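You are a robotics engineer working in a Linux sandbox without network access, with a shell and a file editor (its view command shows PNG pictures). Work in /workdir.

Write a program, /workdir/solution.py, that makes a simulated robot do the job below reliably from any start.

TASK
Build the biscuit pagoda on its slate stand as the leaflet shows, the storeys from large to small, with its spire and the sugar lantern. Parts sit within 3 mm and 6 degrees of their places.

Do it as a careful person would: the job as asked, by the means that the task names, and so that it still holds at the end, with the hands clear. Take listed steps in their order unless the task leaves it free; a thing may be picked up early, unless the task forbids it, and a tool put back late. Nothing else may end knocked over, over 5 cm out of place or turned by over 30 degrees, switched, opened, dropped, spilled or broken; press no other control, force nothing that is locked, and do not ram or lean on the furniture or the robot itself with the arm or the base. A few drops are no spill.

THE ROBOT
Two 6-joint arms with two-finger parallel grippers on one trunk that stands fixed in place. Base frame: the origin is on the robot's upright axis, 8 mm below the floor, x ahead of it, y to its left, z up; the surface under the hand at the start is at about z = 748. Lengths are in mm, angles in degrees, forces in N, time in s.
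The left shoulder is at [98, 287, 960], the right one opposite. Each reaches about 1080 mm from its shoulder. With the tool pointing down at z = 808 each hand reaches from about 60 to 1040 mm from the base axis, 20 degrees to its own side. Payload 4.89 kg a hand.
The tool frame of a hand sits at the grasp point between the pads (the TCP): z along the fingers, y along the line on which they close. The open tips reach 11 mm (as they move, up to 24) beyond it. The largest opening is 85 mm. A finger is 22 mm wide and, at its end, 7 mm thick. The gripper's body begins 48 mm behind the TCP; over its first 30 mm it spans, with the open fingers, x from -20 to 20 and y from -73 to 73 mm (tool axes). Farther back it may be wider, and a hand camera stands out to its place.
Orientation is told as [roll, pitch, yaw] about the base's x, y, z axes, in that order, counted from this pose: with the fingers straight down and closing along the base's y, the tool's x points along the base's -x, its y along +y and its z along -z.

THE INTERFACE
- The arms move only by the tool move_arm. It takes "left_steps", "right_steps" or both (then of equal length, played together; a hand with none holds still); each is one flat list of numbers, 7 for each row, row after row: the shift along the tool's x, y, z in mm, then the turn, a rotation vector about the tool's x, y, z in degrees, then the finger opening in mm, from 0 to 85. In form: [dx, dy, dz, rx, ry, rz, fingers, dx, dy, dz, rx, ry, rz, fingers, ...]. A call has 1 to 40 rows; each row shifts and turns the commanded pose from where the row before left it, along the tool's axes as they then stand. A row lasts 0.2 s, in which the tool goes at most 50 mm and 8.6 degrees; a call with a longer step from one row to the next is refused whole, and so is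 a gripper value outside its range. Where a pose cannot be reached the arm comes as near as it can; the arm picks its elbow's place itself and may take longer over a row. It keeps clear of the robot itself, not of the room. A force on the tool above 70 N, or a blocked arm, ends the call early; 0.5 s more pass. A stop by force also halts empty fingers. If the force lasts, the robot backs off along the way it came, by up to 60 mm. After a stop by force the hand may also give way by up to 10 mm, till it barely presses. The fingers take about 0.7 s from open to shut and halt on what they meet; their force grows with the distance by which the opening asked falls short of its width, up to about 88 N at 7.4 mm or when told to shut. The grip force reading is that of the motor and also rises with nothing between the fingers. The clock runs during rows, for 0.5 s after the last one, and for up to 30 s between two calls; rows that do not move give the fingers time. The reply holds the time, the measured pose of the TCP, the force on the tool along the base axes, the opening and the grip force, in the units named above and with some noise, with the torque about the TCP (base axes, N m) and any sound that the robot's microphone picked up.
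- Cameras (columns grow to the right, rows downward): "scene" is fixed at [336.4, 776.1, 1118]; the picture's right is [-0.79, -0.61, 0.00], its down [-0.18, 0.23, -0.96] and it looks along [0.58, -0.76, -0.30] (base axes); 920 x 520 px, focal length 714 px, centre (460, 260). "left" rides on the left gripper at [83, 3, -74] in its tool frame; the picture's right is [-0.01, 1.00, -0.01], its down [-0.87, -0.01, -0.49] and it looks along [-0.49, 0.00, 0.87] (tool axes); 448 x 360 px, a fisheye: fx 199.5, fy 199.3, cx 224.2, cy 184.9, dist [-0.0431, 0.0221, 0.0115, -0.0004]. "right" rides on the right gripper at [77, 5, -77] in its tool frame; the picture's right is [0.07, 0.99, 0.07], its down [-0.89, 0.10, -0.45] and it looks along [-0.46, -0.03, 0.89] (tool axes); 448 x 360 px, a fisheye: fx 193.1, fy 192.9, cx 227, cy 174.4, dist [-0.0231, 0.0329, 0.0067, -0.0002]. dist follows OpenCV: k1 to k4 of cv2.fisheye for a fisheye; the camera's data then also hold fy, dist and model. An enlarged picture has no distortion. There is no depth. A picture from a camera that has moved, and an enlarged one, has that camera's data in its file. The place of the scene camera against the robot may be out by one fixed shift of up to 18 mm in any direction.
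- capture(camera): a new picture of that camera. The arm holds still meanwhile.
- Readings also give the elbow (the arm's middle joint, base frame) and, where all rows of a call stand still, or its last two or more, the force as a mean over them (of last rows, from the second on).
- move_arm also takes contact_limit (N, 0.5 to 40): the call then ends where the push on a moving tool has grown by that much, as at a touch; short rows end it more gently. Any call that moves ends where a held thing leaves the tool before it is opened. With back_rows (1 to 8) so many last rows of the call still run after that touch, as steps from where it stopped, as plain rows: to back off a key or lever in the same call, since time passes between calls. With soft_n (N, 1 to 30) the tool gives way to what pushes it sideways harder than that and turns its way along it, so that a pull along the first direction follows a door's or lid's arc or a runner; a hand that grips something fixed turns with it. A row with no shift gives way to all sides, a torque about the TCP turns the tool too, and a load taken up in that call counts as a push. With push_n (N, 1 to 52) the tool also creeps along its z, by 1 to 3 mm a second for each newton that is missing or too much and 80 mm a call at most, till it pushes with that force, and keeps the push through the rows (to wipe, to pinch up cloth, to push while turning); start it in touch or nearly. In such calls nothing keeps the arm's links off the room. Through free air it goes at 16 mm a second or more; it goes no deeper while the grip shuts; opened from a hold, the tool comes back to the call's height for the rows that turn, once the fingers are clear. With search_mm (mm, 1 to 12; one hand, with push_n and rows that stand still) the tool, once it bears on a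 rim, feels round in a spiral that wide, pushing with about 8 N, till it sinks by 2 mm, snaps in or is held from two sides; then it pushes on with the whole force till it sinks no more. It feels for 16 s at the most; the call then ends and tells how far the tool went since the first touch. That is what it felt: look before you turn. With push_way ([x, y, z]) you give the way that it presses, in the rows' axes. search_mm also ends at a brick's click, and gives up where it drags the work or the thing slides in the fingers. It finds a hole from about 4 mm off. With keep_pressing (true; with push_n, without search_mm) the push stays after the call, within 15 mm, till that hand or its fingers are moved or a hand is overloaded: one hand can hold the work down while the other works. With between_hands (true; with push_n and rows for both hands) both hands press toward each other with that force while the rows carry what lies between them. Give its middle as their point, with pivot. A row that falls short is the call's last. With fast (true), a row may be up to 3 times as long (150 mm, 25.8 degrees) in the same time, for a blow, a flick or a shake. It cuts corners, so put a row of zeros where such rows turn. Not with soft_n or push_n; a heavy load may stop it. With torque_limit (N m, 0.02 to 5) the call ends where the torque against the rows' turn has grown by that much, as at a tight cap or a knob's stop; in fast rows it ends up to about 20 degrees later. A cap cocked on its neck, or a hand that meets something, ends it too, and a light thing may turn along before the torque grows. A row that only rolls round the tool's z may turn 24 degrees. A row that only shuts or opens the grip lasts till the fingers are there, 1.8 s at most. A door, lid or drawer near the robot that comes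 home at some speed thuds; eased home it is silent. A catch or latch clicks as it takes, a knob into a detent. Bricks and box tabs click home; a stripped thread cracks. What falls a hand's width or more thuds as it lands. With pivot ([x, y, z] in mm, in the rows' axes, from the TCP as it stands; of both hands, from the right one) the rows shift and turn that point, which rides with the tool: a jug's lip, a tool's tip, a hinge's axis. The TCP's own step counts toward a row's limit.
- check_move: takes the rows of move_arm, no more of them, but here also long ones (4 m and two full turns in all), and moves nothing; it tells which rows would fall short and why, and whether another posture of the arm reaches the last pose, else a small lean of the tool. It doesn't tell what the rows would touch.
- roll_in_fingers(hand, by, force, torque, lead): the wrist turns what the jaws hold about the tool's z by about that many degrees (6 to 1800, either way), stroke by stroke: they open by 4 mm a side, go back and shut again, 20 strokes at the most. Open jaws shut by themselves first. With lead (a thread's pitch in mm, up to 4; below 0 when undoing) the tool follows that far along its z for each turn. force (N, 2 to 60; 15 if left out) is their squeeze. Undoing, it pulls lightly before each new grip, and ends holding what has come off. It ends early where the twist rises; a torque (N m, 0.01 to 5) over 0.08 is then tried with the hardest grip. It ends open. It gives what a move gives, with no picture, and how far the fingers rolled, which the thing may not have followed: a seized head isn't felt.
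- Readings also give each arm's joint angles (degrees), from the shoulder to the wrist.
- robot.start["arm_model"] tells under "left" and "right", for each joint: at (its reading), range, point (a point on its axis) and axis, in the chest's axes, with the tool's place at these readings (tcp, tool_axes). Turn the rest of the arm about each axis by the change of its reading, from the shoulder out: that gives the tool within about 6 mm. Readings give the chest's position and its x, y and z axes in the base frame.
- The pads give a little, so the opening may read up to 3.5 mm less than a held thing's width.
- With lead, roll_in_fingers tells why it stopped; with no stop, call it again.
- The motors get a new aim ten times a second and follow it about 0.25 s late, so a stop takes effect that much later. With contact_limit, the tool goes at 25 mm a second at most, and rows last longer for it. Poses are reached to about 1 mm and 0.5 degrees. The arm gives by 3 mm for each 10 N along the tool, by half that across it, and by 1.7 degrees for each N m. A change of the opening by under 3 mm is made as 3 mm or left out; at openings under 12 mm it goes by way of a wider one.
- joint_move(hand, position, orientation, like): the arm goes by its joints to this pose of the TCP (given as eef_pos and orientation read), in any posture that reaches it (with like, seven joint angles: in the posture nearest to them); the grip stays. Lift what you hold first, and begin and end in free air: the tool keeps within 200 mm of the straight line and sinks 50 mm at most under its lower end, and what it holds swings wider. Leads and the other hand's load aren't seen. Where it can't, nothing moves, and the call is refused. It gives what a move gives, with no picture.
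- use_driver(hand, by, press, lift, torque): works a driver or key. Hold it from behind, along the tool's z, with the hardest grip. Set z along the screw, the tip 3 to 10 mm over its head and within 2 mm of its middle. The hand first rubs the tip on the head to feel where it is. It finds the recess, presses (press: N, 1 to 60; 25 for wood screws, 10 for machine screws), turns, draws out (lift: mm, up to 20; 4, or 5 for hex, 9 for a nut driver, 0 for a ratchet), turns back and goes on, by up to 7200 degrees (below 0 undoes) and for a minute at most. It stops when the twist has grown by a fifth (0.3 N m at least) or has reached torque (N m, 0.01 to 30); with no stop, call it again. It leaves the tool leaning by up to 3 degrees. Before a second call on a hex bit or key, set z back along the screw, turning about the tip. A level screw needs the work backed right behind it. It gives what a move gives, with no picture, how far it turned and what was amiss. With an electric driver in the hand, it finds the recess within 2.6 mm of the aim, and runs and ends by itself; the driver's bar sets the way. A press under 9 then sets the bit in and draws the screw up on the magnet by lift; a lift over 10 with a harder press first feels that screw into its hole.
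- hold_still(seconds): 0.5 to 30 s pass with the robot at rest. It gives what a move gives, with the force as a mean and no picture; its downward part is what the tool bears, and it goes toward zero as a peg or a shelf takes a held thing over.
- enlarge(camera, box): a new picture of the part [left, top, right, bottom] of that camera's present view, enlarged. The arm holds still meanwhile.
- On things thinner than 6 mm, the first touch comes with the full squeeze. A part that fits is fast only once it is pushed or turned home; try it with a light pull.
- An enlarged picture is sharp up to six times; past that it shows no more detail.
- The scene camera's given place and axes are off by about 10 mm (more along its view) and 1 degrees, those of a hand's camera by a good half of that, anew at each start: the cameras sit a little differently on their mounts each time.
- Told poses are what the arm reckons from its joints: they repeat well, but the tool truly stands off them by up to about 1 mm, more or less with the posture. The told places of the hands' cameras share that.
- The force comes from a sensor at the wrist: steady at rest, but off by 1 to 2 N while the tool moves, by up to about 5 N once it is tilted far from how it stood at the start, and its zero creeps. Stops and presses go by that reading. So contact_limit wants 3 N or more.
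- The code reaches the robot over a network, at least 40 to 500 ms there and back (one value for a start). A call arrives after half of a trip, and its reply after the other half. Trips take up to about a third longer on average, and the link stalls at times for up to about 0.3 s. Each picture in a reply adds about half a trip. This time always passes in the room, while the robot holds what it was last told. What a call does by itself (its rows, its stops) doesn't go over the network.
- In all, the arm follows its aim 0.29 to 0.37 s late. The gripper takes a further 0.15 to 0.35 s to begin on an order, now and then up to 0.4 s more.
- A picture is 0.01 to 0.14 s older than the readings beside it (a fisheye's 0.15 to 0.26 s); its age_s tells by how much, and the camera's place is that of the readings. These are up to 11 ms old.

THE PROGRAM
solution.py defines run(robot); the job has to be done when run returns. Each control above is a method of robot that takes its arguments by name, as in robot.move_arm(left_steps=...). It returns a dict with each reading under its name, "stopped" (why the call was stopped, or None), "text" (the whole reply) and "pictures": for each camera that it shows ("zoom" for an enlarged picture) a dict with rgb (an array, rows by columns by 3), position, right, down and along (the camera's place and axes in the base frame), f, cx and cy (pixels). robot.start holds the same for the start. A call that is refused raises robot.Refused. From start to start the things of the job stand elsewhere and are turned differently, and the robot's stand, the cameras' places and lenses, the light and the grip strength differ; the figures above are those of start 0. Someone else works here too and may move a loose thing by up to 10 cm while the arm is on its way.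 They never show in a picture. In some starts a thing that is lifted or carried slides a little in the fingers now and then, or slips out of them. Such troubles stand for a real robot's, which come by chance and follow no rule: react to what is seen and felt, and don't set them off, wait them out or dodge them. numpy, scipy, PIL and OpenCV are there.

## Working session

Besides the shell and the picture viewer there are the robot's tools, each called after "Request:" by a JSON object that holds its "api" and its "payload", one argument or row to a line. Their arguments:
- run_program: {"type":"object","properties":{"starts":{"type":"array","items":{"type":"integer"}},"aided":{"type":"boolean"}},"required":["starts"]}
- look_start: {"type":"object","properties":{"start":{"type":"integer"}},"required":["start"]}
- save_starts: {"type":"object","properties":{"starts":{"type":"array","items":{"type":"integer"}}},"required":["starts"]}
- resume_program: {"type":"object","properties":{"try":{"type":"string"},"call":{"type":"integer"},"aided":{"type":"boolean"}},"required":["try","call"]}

Start 0 reads:
clock: 0.0
left_eef_pos: [571.8, 427.3, 1079.0]
left_orientation: [0.0, 0.0, 0.0]
left_ft_force: [0.0, 0.0, 0.0]
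left_torque: [0.0, 0.0, 0.0]
left_width: 85.1
left_finger_force: 0.0
left_joint angles: [-16.0, 1.0, 0.0, 98.4, 99.4, 90.0, -16.0]
left_elbow: [69.0, 415.1, 1385.0]
right_eef_pos: [554.7, -83.7, 1031.1]
right_orientation: [0.0, 0.1, 0.0]
right_ft_force: [0.0, 0.0, 0.0]
right_torque: [0.0, 0.0, 0.0]
right_width: 85.1
right_finger_force: 0.2
right_joint angles: [21.3, 14.1, 0.0, 90.5, 104.5, 89.9, 21.3]
right_elbow: [154.1, -375.9, 1372.0]
chest position: [-0.0, 0.0, 960.0]
chest axes: [[1.0, -0.0002, 0.0], [0.0002, 1.0, 0.0], [0.0, 0.0, 1.0]]
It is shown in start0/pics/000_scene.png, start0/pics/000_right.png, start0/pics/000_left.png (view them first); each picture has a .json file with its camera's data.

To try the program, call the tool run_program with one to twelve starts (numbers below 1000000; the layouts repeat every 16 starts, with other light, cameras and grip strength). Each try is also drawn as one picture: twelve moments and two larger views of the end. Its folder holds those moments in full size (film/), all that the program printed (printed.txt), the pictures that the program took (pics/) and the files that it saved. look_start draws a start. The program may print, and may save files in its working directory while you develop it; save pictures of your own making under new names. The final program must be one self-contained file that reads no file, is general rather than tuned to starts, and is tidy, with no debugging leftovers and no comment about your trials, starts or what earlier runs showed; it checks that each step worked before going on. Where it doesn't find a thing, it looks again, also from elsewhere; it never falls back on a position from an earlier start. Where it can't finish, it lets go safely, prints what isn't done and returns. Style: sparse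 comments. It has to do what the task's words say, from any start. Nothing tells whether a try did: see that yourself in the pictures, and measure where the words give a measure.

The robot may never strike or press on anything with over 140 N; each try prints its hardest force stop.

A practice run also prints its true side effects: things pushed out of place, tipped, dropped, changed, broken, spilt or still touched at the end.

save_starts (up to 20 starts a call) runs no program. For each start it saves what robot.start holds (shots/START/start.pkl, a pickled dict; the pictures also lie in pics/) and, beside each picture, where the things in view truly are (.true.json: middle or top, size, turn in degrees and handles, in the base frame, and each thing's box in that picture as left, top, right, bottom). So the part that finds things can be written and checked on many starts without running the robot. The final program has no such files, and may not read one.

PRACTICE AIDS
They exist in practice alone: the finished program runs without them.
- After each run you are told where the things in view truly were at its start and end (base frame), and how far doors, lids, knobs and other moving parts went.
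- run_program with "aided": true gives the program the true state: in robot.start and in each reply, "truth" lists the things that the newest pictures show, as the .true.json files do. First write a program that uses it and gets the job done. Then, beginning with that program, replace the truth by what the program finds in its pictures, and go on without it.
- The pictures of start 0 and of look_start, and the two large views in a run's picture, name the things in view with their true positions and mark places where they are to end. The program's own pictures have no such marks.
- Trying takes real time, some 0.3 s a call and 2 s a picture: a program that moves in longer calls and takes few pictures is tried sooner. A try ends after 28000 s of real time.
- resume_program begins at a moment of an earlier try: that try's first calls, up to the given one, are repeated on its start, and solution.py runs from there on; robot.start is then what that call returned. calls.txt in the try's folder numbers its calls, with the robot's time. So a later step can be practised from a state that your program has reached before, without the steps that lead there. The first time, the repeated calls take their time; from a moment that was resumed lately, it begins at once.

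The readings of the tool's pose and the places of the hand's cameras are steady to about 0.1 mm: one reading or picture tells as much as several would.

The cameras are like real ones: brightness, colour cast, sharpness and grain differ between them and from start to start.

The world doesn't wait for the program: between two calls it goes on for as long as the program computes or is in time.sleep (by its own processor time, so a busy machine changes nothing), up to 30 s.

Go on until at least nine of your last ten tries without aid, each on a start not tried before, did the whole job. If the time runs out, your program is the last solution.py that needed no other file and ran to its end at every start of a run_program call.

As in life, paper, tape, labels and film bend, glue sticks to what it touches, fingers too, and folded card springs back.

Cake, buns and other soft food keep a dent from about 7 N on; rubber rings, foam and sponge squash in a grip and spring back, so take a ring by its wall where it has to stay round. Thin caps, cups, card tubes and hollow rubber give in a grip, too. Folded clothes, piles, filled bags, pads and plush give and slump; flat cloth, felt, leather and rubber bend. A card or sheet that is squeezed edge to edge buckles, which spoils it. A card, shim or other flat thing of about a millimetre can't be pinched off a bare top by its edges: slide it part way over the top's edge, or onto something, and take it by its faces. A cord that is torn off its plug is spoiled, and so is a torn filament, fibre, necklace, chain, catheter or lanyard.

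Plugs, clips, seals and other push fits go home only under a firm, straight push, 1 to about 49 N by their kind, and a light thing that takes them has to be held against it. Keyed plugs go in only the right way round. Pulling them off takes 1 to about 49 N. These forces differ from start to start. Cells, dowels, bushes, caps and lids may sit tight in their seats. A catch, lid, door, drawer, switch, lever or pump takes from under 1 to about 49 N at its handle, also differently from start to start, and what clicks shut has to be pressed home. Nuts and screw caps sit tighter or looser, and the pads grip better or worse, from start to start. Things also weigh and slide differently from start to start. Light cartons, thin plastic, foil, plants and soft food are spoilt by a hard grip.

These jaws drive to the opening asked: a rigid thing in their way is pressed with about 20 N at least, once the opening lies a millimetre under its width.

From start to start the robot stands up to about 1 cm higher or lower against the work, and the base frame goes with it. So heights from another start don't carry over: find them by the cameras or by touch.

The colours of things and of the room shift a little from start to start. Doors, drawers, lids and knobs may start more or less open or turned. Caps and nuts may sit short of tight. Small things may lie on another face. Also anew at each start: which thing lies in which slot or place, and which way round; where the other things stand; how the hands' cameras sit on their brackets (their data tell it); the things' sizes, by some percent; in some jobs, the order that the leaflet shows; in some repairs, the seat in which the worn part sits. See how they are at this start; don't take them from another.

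```bash
cd /workdir; ls -laR . | head -50; cat start0/pics/*.json; nproc; free -g; python3 -c "import cv2,scipy,numpy;print(cv2.__version__,scipy.__version__,numpy.__version__)"; pip list 2>/dev/null
```

```text
.:
total 16
drwxr-xr-x  4 agent agent 4096 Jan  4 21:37 .
drwxr-xr-x 22 root  root  4096 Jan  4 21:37 ..
drwxr-xr-x  2 agent agent 4096 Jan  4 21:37 pics
drwxr-xr-x  3 agent agent 4096 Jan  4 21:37 start0

./pics:
total 8
drwxr-xr-x 2 agent agent 4096 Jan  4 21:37 .
drwxr-xr-x 4 agent agent 4096 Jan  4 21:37 ..

./start0:
total 12
drwxr-xr-x 3 agent agent 4096 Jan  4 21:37 .
drwxr-xr-x 4 agent agent 4096 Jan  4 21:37 ..
drwxr-xr-x 2 agent agent 4096 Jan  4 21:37 pics

./start0/pics:
total 1264
drwxr-xr-x 2 agent agent   4096 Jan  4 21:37 .
drwxr-xr-x 3 agent agent   4096 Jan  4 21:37 ..
-rw-r--r-- 1 agent agent    273 Jan  1  1970 000_left.json
-rw-r--r-- 1 agent agent 243490 Jan  1  1970 000_left.png
-rw-r--r-- 1 agent agent    272 Jan  1  1970 000_right.json
-rw-r--r-- 1 agent agent 229353 Jan  1  1970 000_right.png
-rw-r--r-- 1 agent agent    197 Jan  1  1970 000_scene.json
-rw-r--r-- 1 agent agent 795193 Jan  1  1970 000_scene.png
{"position": [488.9, 430.9, 1152.0], "right": [0.0114, 0.9999, 0.0072], "down": [0.8697, -0.0135, 0.4933], "along": [0.4934, 0.0007, -0.8698], "f": 199.5, "cx": 224.2, "cy": 184.9, "fy": 199.3, "dist": [-0.0431, 0.0221, 0.0115, -0.0004], "model": "fisheye", "age_s": 0.228}{"position": [478.6, -78.3, 1107.7], "right": [-0.0752, 0.9945, -0.0727], "down": [0.8866, 0.1, 0.4515], "along": [0.4563, -0.0304, -0.8893], "f": 193.1, "cx": 227.0, "cy": 174.4, "fy": 192.9, "dist": [-0.0231, 0.0329, 0.0067, -0.0002], "model": "fisheye", "age_s": 0.211}{"position": [336.4, 776.1, 1118.0], "right": [-0.7916, -0.6111, 0.0], "down": [-0.1808, 0.2342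, -0.9552], "along": [0.5837, -0.7561, -0.2959], "f": 714.3, "cx": 460.0, "cy": 260.0, "age_s": 0.097}2
               total        used        free      shared  buff/cache   available
Mem:               3           0           3           0           0           3
Swap:              0           0           0
4.12.0 1.16.1 2.3.5
```

View /workdir/start0/pics/000_scene.png

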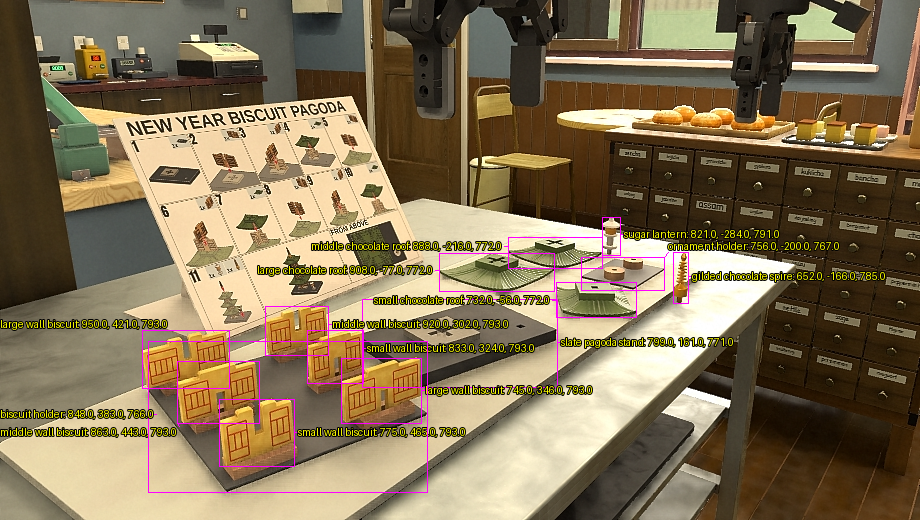

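View /workdir/start0/pics/000_right.png

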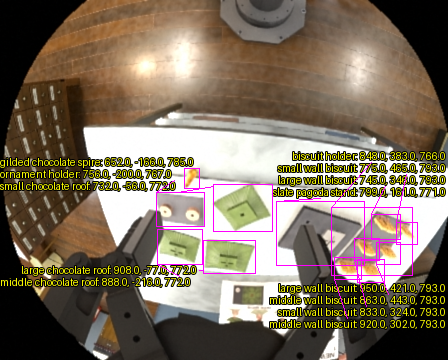

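View /workdir/start0/pics/000_left.png

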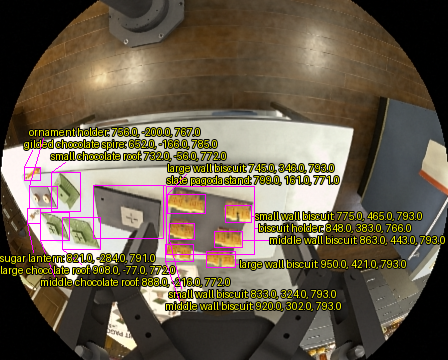

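Request:
{"api": "save_starts", "payload": {
  "starts": [0,1,2,3,4,5,6,7,8,9,10,11,12,13,14,15]
}}

```text
shots/0: start.pkl, pics/000_scene.true.json, pics/000_right.true.json, pics/000_left.true.json
shots/1: start.pkl, pics/000_scene.true.json, pics/000_right.true.json, pics/000_left.true.json
shots/2: start.pkl, pics/000_scene.true.json, pics/000_right.true.json, pics/000_left.true.json
shots/3: start.pkl, pics/000_scene.true.json, pics/000_right.true.json, pics/000_left.true.json
shots/4: start.pkl, pics/000_scene.true.json, pics/000_right.true.json, pics/000_left.true.json
shots/5: start.pkl, pics/000_scene.true.json, pics/000_right.true.json, pics/000_left.true.json
shots/6: start.pkl, pics/000_scene.true.json, pics/000_right.true.json, pics/000_left.true.json
shots/7: start.pkl, pics/000_scene.true.json, pics/000_right.true.json, pics/000_left.true.json
shots/8: start.pkl, pics/000_scene.true.json, pics/000_right.true.json, pics/000_left.true.json
shots/9: start.pkl, pics/000_scene.true.json, pics/000_right.true.json, pics/000_left.true.json
shots/10: start.pkl, pics/000_scene.true.json, pics/000_right.true.json, pics/000_left.true.json
shots/11: start.pkl, pics/000_scene.true.json, pics/000_right.true.json, pics/000_left.true.json
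shots/12: start.pkl, pics/000_scene.true.json, pics/000_right.true.json, pics/000_left.true.json
shots/13: start.pkl, pics/000_scene.true.json, pics/000_right.true.json, pics/000_left.true.json
shots/14: start.pkl, pics/000_scene.true.json, pics/000_right.true.json, pics/000_left.true.json
shots/15: start.pkl, pics/000_scene.true.json, pics/000_right.true.json, pics/000_left.true.json
```

```bash
cd /workdir; cat > solution.py <<'E'
import numpy as np, pickle
from PIL import Image
def run(robot):
    s=robot.start
    for k,v in s.items():
        if k!='pictures': print(k, v)
    for i,b in enumerate([[100,90,440,345],[115,95,290,220],[250,95,400,215],[140,180,300,290],[270,165,430,285],[170,250,310,345],[320,205,430,290],[130,290,440,500],[350,290,570,400],[430,210,700,330]]):
        r=robot.enlarge(camera='scene',box=b)
        p=r['pictures']['zoom']
        print({k:(v if k!='rgb' else v.shape) for k,v in p.items()}, r['text'])
E
```

```text
(no output)
```

Request:
{"api": "run_program", "payload": {
  "starts": [0],
  "aided": true
}}

```text
start 0: the program ran to its end; ended at 3 s after 10 calls; force stops 0; side effects: none; picture: runs/002_start0/film.png
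truly, at the start (base frame, mm): slate pagoda stand middle [799.0, 161.0, 771.0], turned -105.0 degrees; large wall biscuit middle [745.0, 346.0, 793.0], turned 76.0 degrees; large chocolate roof middle [908.0, -77.0, 772.0], turned 176.0 degrees; large wall biscuit middle [950.0, 421.0, 793.0], turned 76.0 degrees; middle wall biscuit middle [863.0, 443.0, 793.0], turned 76.0 degrees; small wall biscuit middle [775.0, 465.0, 793.0], turned 76.0 degrees; middle chocolate roof middle [888.0, -216.0, 772.0], turned 169.0 degrees; small wall biscuit middle [833.0, 324.0, 793.0], turned 76.0 degrees; small chocolate roof middle [732.0, -56.0, 772.0], turned 36.0 degrees; middle wall biscuit middle [920.0, 302.0, 793.0], turned 76.0 degrees; gilded chocolate spire middle [652.0, -166.0, 785.0], turned 119.0 degrees; sugar lantern middle [821.0, -284.0, 791.0], turned -80.0 degrees; ornament holder middle [756.0, -200.0, 767.0], turned -90.0 degrees; biscuit holder middle [848.0, 383.0, 766.0], turned -104.0 degrees
truly, at the end (base frame, mm): slate pagoda stand middle [799.0, 161.0, 771.0], turned -105.0 degrees; large wall biscuit middle [745.0, 346.0, 793.0], turned 76.0 degrees; large chocolate roof middle [908.0, -77.0, 772.0], turned 176.0 degrees; large wall biscuit middle [950.0, 421.0, 793.0], turned 76.0 degrees; middle wall biscuit middle [863.0, 443.0, 793.0], turned 76.0 degrees; small wall biscuit middle [775.0, 465.0, 793.0], turned 76.0 degrees; middle chocolate roof middle [888.0, -216.0, 772.0], turned 169.0 degrees; small wall biscuit middle [833.0, 324.0, 793.0], turned 76.0 degrees; small chocolate roof middle [732.0, -56.0, 772.0], turned 36.0 degrees; middle wall biscuit middle [920.0, 302.0, 793.0], turned 76.0 degrees; gilded chocolate spire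 middle [652.0, -166.0, 785.0], turned 119.0 degrees; sugar lantern middle [821.0, -284.0, 791.0], turned -80.0 degrees; ornament holder middle [756.0, -200.0, 767.0], turned -90.0 degrees; biscuit holder middle [848.0, 383.0, 766.0], turned -104.0 degrees
.088, 'rgb': (520, 920, 3)} 4.16 times; it has an f, cx and cy of its own
{'position': array([ 336.4,  776.1, 1118. ]), 'right': array([-0.7916, -0.6111,  0.    ]), 'down': array([-0.1808,  0.2342, -0.9552]), 'along': array([ 0.5837, -0.7561, -0.2959]), 'f': 3095.5, 'cx': 1045.0, 'cy': 715.0, 'age_s': 0.083, 'rgb': (520, 920, 3)} 4.33 times; it has an f, cx and cy of its own
{'position': array([ 336.4,  776.1, 1118. ]), 'right': array([-0.7916, -0.6111,  0.    ]), 'down': array([-0.1808,  0.2342, -0.9552]), 'along': array([ 0.5837, -0.7561, -0.2959]), 'f': 3376.9, 'cx': 1594.5, 'cy': 378.2, 'age_s': 0.097, 'rgb': (520, 920, 3)} 4.73 times; it has an f, cx and cy of its own
{'position': array([ 336.4,  776.1, 1118. ]), 'right': array([-0.7916, -0.6111,  0.    ]), 'down': array([-0.1808,  0.2342, -0.9552]), 'along': array([ 0.5837, -0.7561, -0.2959]), 'f': 3095.5, 'cx': 936.7, 'cy': 411.7, 'age_s': 0.101, 'rgb': (520, 920, 3)} 4.33 times; it has an f, cx and cy of its own
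{'position': array([ 336.4,  776.1, 1118. ]), 'right': array([-0.7916, -0.6111,  0.    ]), 'down': array([-0.1808,  0.2342, -0.9552]), 'along': array([ 0.5837, -0.7561, -0.2959]), 'f': 3910.1, 'cx': 1664.2, 'cy': 54.7, 'age_s': 0.039, 'rgb': (520, 920, 3)} 5.47 times; it has an f, cx and cy of its own
{'position': array([ 336.4,  776.1, 1118. ]), 'right': array([-0.7916, -0.6111,  0.    ]), 'down': array([-0.1808,  0.2342, -0.9552]), 'along': array([ 0.5837, -0.7561, -0.2959]), 'f': 4370.1, 'cx': 980.0, 'cy': 336.5, 'age_s': 0.044, 'rgb': (520, 920, 3)} 6.12 times; it has an f, cx and cy of its own
{'position': array([ 336.4,  776.1, 1118. ]), 'right': array([-0.7916, -0.6111,  0.    ]), 'down': array([-0.1808,  0.2342, -0.9552]), 'along': array([ 0.5837, -0.7561, -0.2959]), 'f': 1768.9, 'cx': 893.3, 'cy': -74.3, 'age_s': 0.048, 'rgb': (520, 920, 3)} 2.48 times; it has an f, cx and cy of its own
{'position': array([ 336.4,  776.1, 1118. ]), 'right': array([-0.7916, -0.6111,  0.    ]), 'down': array([-0.1808,  0.2342, -0.9552]), 'along': array([ 0.5837, -0.7561, -0.2959]), 'f': 2987.3, 'cx': 460.0, 'cy': -95.5, 'age_s': 0.052, 'rgb': (520, 920, 3)} 4.18 times; it has an f, cx and cy of its own
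{'position': array([ 336.4,  776.1, 1118. ]), 'right': array([-0.7916, -0.6111,  0.    ]), 'down': array([-0.1808,  0.2342, -0.9552]), 'along': array([ 0.5837, -0.7561, -0.2959]), 'f': 2434.1, 'cx': 102.2, 'cy': 225.9, 'age_s': 0.057, 'rgb': (520, 920, 3)} 3.41 times; it has an f, cx and cy of its own
```

```bash
cd /workdir; ls -R runs/002_start0; head -c 9000 runs/002_start0/printed.txt; cat shots/0/pics/000_scene.true.json
```

```text
runs/002_start0:
calls.txt
film
film.png
pics
printed.txt
solution.py

runs/002_start0/film:
00_0s.png
01_0s.png
02_0s.png
03_0s.png
04_0s.png
05_0s.png
06_3s.png
07_3s.png
08_3s.png
09_3s.png
10_3s.png
11_3s.png

runs/002_start0/pics:
000_left.json
000_left.png
000_right.json
000_right.png
000_scene.json
000_scene.png
001_zoom.json
001_zoom.png
002_zoom.json
002_zoom.png
003_zoom.json
003_zoom.png
004_zoom.json
004_zoom.png
005_zoom.json
005_zoom.png
006_zoom.json
006_zoom.png
007_zoom.json
007_zoom.png
008_zoom.json
008_zoom.png
009_zoom.json
009_zoom.png
010_zoom.json
010_zoom.png
stopped None
text clock: 0.0
left_eef_pos: [571.8, 427.3, 1079.0]
left_orientation: [0.0, 0.0, 0.0]
left_ft_force: [0.0, 0.0, 0.0]
left_torque: [0.0, 0.0, 0.0]
left_width: 85.1
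left_finger_force: 0.0
left_joint angles: [-16.0, 1.0, 0.0, 98.4, 99.4, 90.0, -16.0]
left_elbow: [69.0, 415.1, 1385.0]
right_eef_pos: [554.7, -83.7, 1031.1]
right_orientation: [0.0, 0.1, 0.0]
right_ft_force: [0.0, 0.0, 0.0]
right_torque: [0.0, 0.0, 0.0]
right_width: 85.1
right_finger_force: 0.2
right_joint angles: [21.3, 14.1, 0.0, 90.5, 104.5, 89.9, 21.3]
right_elbow: [154.1, -375.9, 1372.0]
chest position: [-0.0, 0.0, 960.0]
chest axes: [[1.0, -0.0002, 0.0], [0.0002, 1.0, 0.0], [0.0, 0.0, 1.0]]
clock 0.0
left_eef_pos [571.8, 427.3, 1079.0]
left_orientation [0.0, 0.0, 0.0]
left_ft_force [0.0, 0.0, 0.0]
left_torque [0.0, 0.0, 0.0]
left_width 85.1
left_finger_force 0.0
left_joint angles [-16.0, 1.0, 0.0, 98.4, 99.4, 90.0, -16.0]
left_elbow [69.0, 415.1, 1385.0]
right_eef_pos [554.7, -83.7, 1031.1]
right_orientation [0.0, 0.1, 0.0]
right_ft_force [0.0, 0.0, 0.0]
right_torque [0.0, 0.0, 0.0]
right_width 85.1
right_finger_force 0.2
right_joint angles [21.3, 14.1, 0.0, 90.5, 104.5, 89.9, 21.3]
right_elbow [154.1, -375.9, 1372.0]
chest position [-0.0, 0.0, 960.0]
chest axes [[1.0, -0.0002, 0.0], [0.0002, 1.0, 0.0], [0.0, 0.0, 1.0]]
truth [{'name': 'slate pagoda stand', 'centre': [799.0, 161.0, 771.0], 'size': [199.0, 133.0, 23.0], 'yaw': -105.0, 'tilt': 0, 'foot_top_z': [759.0, 782.0]}, {'name': 'large wall biscuit', 'centre': [745.0, 346.0, 793.0], 'size': [83.0, 7.0, 49.0], 'yaw': 76.0, 'tilt': 180, 'foot_top_z': [768.0, 817.0]}, {'name': 'large chocolate roof', 'centre': [908.0, -77.0, 772.0], 'size': [125.0, 125.0, 25.0], 'yaw': 176.0, 'tilt': 0, 'foot_top_z': [759.0, 784.0]}, {'name': 'large wall biscuit', 'centre': [950.0, 421.0, 793.0], 'size': [83.0, 7.0, 49.0], 'yaw': 76.0, 'tilt': 0, 'foot_top_z': [768.0, 817.0]}, {'name': 'middle wall biscuit', 'centre': [863.0, 443.0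, 793.0], 'size': [72.0, 7.0, 49.0], 'yaw': 76.0, 'tilt': 180, 'foot_top_z': [768.0, 817.0]}, {'name': 'small wall biscuit', 'centre': [775.0, 465.0, 793.0], 'size': [61.0, 7.0, 49.0], 'yaw': 76.0, 'tilt': 0, 'foot_top_z': [768.0, 817.0]}, {'name': 'middle chocolate roof', 'centre': [888.0, -216.0, 772.0], 'size': [110.0, 110.0, 25.0], 'yaw': 169.0, 'tilt': 0, 'foot_top_z': [759.0, 784.0]}, {'name': 'small wall biscuit', 'centre': [833.0, 324.0, 793.0], 'size': [61.0, 7.0, 49.0], 'yaw': 76.0, 'tilt': 180, 'foot_top_z': [768.0, 817.0]}, {'name': 'small chocolate roof', 'centre': [732.0, -56.0, 772.0], 'size': [95.0, 95.0, 25.0], 'yaw': 36.0, 'tilt': 0, 'foot_top_z': [759.0, 784.0]}, {'name': 'middle wall biscuit', 'centre': [920.0, 302.0, 793.0], 'size': [72.0, 7.0, 49.0], 'yaw': 76.0, 'tilt': 0, 'foot_top_z': [768.0, 817.0]}, {'name': 'gilded chocolate spire', 'centre': [652.0, -166.0, 785.0], 'size': [19.0, 19.0, 75.0], 'yaw': 119.0, 'tilt': 0, 'foot_top_z': [748.0, 823.0]}, {'name': 'sugar lantern', 'centre': [821.0, -284.0, 791.0], 'size': [28.0, 28.0, 63.0], 'yaw': -80.0, 'tilt': 0, 'foot_top_z': [759.0, 823.0]}, {'name': 'ornament holder', 'centre': [756.0, -200.0, 767.0], 'size': [114.0, 85.0, 16.0], 'yaw': -90.0, 'tilt': 0, 'foot_top_z': [759.0, 776.0]}, {'name': 'biscuit holder', 'centre': [848.0, 383.0, 766.0], 'size': [199.0, 218.0, 13.0], 'yaw': -104.0, 'tilt': 0, 'foot_top_z': [759.0, 773.0]}]
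arm_model {'left': {'at': [-15.99, 0.96, 0.0, 98.41, 99.38, 89.99, -16.01], 'range': [[-170.0, 170.0], [-95.0, 112.0], [0.0, 0.0], [2.0, 164.0], [-66.0, 273.0], [-170.0, 170.0], [-175.0, 175.0]], 'point': [[60.0, 420.0, 0.0], [98.0, 287.3, 0.0], [98.0, 287.3, 0.0], [68.8, 415.2, 424.9], [440.6, 521.8, 361.1], [475.6, 399.7, 361.1], [571.7, 427.3, 261.1]], 'axis': [[0.0, 0.0, -1.0], [-0.2755, 0.9613, 0.0], [0.0, 0.0, 0.0], [-0.2755, 0.9613, 0.0], [0.2755, -0.9613, 0.0], [0.9613, 0.2755, 0.0001], [-0.0001, 0.0001, 1.0]], 'slides': [False, False, False, False, False, False, False], 'tcp': [571.7, 427.3, 119.0], 'tool_axes': [[-1.0, 0.0002, -0.0001], [0.0002, 1.0, -0.0001], [0.0001, -0.0001, -1.0]]}, 'right': {'at': [21.27, 14.14, 0.0, 90.45, 104.53, 89.95, 21.3], 'range': [[-170.0, 170.0], [-95.0, 112.0], [0.0, 0.0], [2.0, 164.0], [-66.0, 273.0], [-170.0, 170.0], [-175.0, 175.0]], 'point': [[60.0, -420.0, 0.0], [9.9, -291.4, 0.0], [9.9, -291.4, 0.0], [154.2, -375.8, 412.1], [507.7, -238.2, 313.4], [461.6, -119.9, 313.4], [554.7, -83.5, 213.3]], 'axis': [[0.0, 0.0, 1.0], [-0.3628, 0.9319, 0.0], [0.0, 0.0, 0.0], [-0.3628, 0.9319, 0.0], [0.3628, -0.9319, 0.0], [-0.9319, -0.3628, 0.0011], [-0.0014, 0.0004, -1.0]], 'slides': [False, False, False, False, False, False, False], 'tcp': [554.5, -83.5, 71.2], 'tool_axes': [[-1.0, 0.0006, 0.0014], [0.0006, 1.0, 0.0004], [-0.0014, 0.0004, -1.0]]}}
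{'position': array([ 336.4,  776.1, 1118. ]), 'right': array([-0.7916, -0.6111,  0.    ]), 'down': array([-0.1808,  0.2342, -0.9552]), 'along': array([ 0.5837, -0.7561, -0.2959]), 'f': 1456.7, 'cx': 847.5, 'cy': 346.7, 'age_s': 0.074, 'rgb': (520, 920, 3)} 2.04 times; it has an f, cx and cy of its own
{'position': array([ 336.4,  776.1, 1118. ]), 'right': array([-0.7916, -0.6111,  0.    ]), 'down': array([-0.1808,  0.2342, -0.9552]), 'along': array([ 0.5837, -0.7561, -0.2959]), 'f': 2971.7, 'cx': 1531.2, 'cy': 686.4, 'age_s': 0.088, 'rgb': (520, 920, 3)} 4.16 times; it has an f, cx and cy of its own
{'position': array([ 336.4,  776.1, 1118. ]), 'right': array([-0.7916, -0.6111,  0.    ]), 'down': array([-0.1808,  0.2342, -0.9552]), 'along': array([ 0.5837, -0.7561, -0.2959]), 'f': 3095.5, 'cx': 1045.0, 'cy': 715.0, 'age_s': 0.083, 'rgb': (520, 920, 3)} 4.33 times; it has an f, cx and cy of its own
{'position': array([ 336.4,  776.1, 1118. ]), 'right': array([-0.7916, -0.6111,  0.    ]), 'down': array([-0.1808,  0.2342, -0.9552]), 'along': array([ 0.5837, -0.7561, -0.2959]), 'f': 3376.9, 'cx': 1594.5, 'cy': 378.2, 'age_s': 0.097, 'rgb': (520, 920, 3)} 4.73 times; it has an f, cx and cy of its own
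{'position': array([ 336.4,  776.1, 1118. ]), 'right': array([-0.7916, -0.6111,  0.    ]), 'down': array([-0.1808,  0.2342, -0.9552]), 'along': array([ 0.5837, -0.7561, -0.2959]), 'f': 3095.5, 'cx': 936.7, 'cy': 411.7, 'age_s': 0.101, 'rgb': (520, 920, 3)} 4.33 times; it has an f, cx and cy of its own
{'position': array([ 336.4,  776.1, 1118. ]), 'right': array([-0.7916, -0.6111,  0.    ]), 'down': array([-0.1808,  0.2342, -0.9552]), 'along': array([ 0.5837, -0.7561, -0.2959]), 'f': 3910.1, 'cx': 1664.2, 'cy': 54.7, 'age_s': 0.039, 'rgb': (520, 920, 3)} 5.47 times; it has an f, cx and cy of its own
{'position': array([ 336.4,  776.1, 1118. ]), 'right': array([-0.7916, -0.6111,  0.    ]), 'down': array([-0.1808,  0.2342, -0.9552]), 'along': array([ 0.5837, -0.7561, -0.2959]), 'f': 4370.1, 'cx': 980.0, 'cy': 336.5, 'age_s': 0.044, 'rgb': (520, 920, 3)} 6.12 times; it has an f, cx and cy of its own
{'position': array([ 336.4,  776.1, 1118. ]), 'right': array([-0.7916, -0.6111,  0.    ]), 'down': array([-0.1808,  0.2342, -0.9552]), 'along': array([ 0.5837, -0.7561, -0.2959]), 'f': 1768.9, 'cx': 893.3, 'cy': -74.3, 'age_s': 0.048, 'rgb': (520, 920, 3)} 2.48 times; it has an f, cx and cy of its own
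{'position': array([ 336.4,  776.1, 1118. ]), 'right': array([-0.7916, -0.6111,  0.    ]), 'down': array([-0.1808,  0.2342, -0.9552]), 'along': array([ 0.5837, -0.7561, -0.2959]), 'f': 2987.3, 'cx': 460.0, 'cy': -95.5, 'age_s': 0.052, 'rgb': (520, 920, 3)} 4.18 times; it has an f, cx and cy of its own
{'position': array([ 336.4,  776.1, 1118. ]), 'right': array([-0.7916, -0.6111,  0.    ]), 'down': array([-0.1808,  0.2342, -0.9552]), 'along': array([ 0.5837, -0.7561, -0.2959]), 'f': 2434.1, 'cx': 102.2, 'cy': 225.9, 'age_s': 0.057, 'rgb': (520, 920, 3)} 3.41 times; it has an f, cx and cy of its own
{"time_s": 0.0, "things": [{"name": "slate pagoda stand", "centre": [799.0, 161.0, 771.0], "size": [199.0, 133.0, 23.0], "yaw": -105.0, "tilt": 0, "foot_top_z": [759.0, 782.0], "box": [362, 299, 557, 387]}, {"name": "large wall biscuit", "centre": [745.0, 346.0, 793.0], "size": [83.0, 7.0, 49.0], "yaw": 76.0, "tilt": 180, "foot_top_z": [768.0, 817.0], "box": [341, 358, 421, 423]}, {"name": "large chocolate roof", "centre": [908.0, -77.0, 772.0], "size": [125.0, 125.0, 25.0], "yaw": 176.0, "tilt": 0, "foot_top_z": [759.0, 784.0], "box": [439, 253, 554, 291]}, {"name": "large wall biscuit", "centre": [950.0, 421.0, 793.0], "size": [83.0, 7.0, 49.0], "yaw": 76.0, "tilt": 0, "foot_top_z": [768.0, 817.0], "box": [142, 330, 229, 388]}, {"name": "middle wall biscuit", "centre": [863.0, 443.0, 793.0], "size": [72.0, 7.0, 49.0], "yaw": 76.0, "tilt": 180, "foot_top_z": [768.0, 817.0], "box": [177, 361, 259, 423]}, {"name": "small wall biscuit", "centre": [775.0, 465.0, 793.0], "size": [61.0, 7.0, 49.0], "yaw": 76.0, "tilt": 0, "foot_top_z": [768.0, 817.0], "box": [219, 399, 294, 466]}, {"name": "middle chocolate roof", "centre": [888.0, -216.0, 772.0], "size": [110.0, 110.0, 25.0], "yaw":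 169.0, "tilt": 0, "foot_top_z": [759.0, 784.0], "box": [508, 237, 602, 268]}, {"name": "small wall biscuit", "centre": [833.0, 324.0, 793.0], "size": [61.0, 7.0, 49.0], "yaw": 76.0, "tilt": 180, "foot_top_z": [768.0, 817.0], "box": [307, 330, 363, 383]}, {"name": "small chocolate roof", "centre": [732.0, -56.0, 772.0], "size": [95.0, 95.0, 25.0], "yaw": 36.0, "tilt": 0, "foot_top_z": [759.0, 784.0], "box": [556, 282, 636, 317]}, {"name": "middle wall biscuit", "centre": [920.0, 302.0, 793.0], "size": [72.0, 7.0, 49.0], "yaw": 76.0, "tilt": 0, "foot_top_z": [768.0, 817.0], "box": [265, 306, 328, 355]}, {"name": "gilded chocolate spire", "centre": [652.0, -166.0, 785.0], "size": [19.0, 19.0, 75.0], "yaw": 119.0, "tilt": 0, "foot_top_z": [748.0, 823.0], "box": [673, 252, 688, 303]}, {"name": "sugar lantern", "centre": [821.0, -284.0, 791.0], "size": [28.0, 28.0, 63.0], "yaw": -80.0, "tilt": 0, "foot_top_z": [759.0, 823.0], "box": [602, 217, 620, 255]}, {"name": "ornament holder", "centre": [756.0, -200.0, 767.0], "size": [114.0, 85.0, 16.0], "yaw": -90.0, "tilt": 0, "foot_top_z": [759.0, 776.0], "box": [581, 257, 664, 290]}, {"name": "biscuit holder", "centre": [848.0, 383.0, 766.0], "size": [199.0, 218.0, 13.0], "yaw": -104.0, "tilt": 0, "foot_top_z": [759.0, 773.0], "box": [148, 341, 427, 492]}]}
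```

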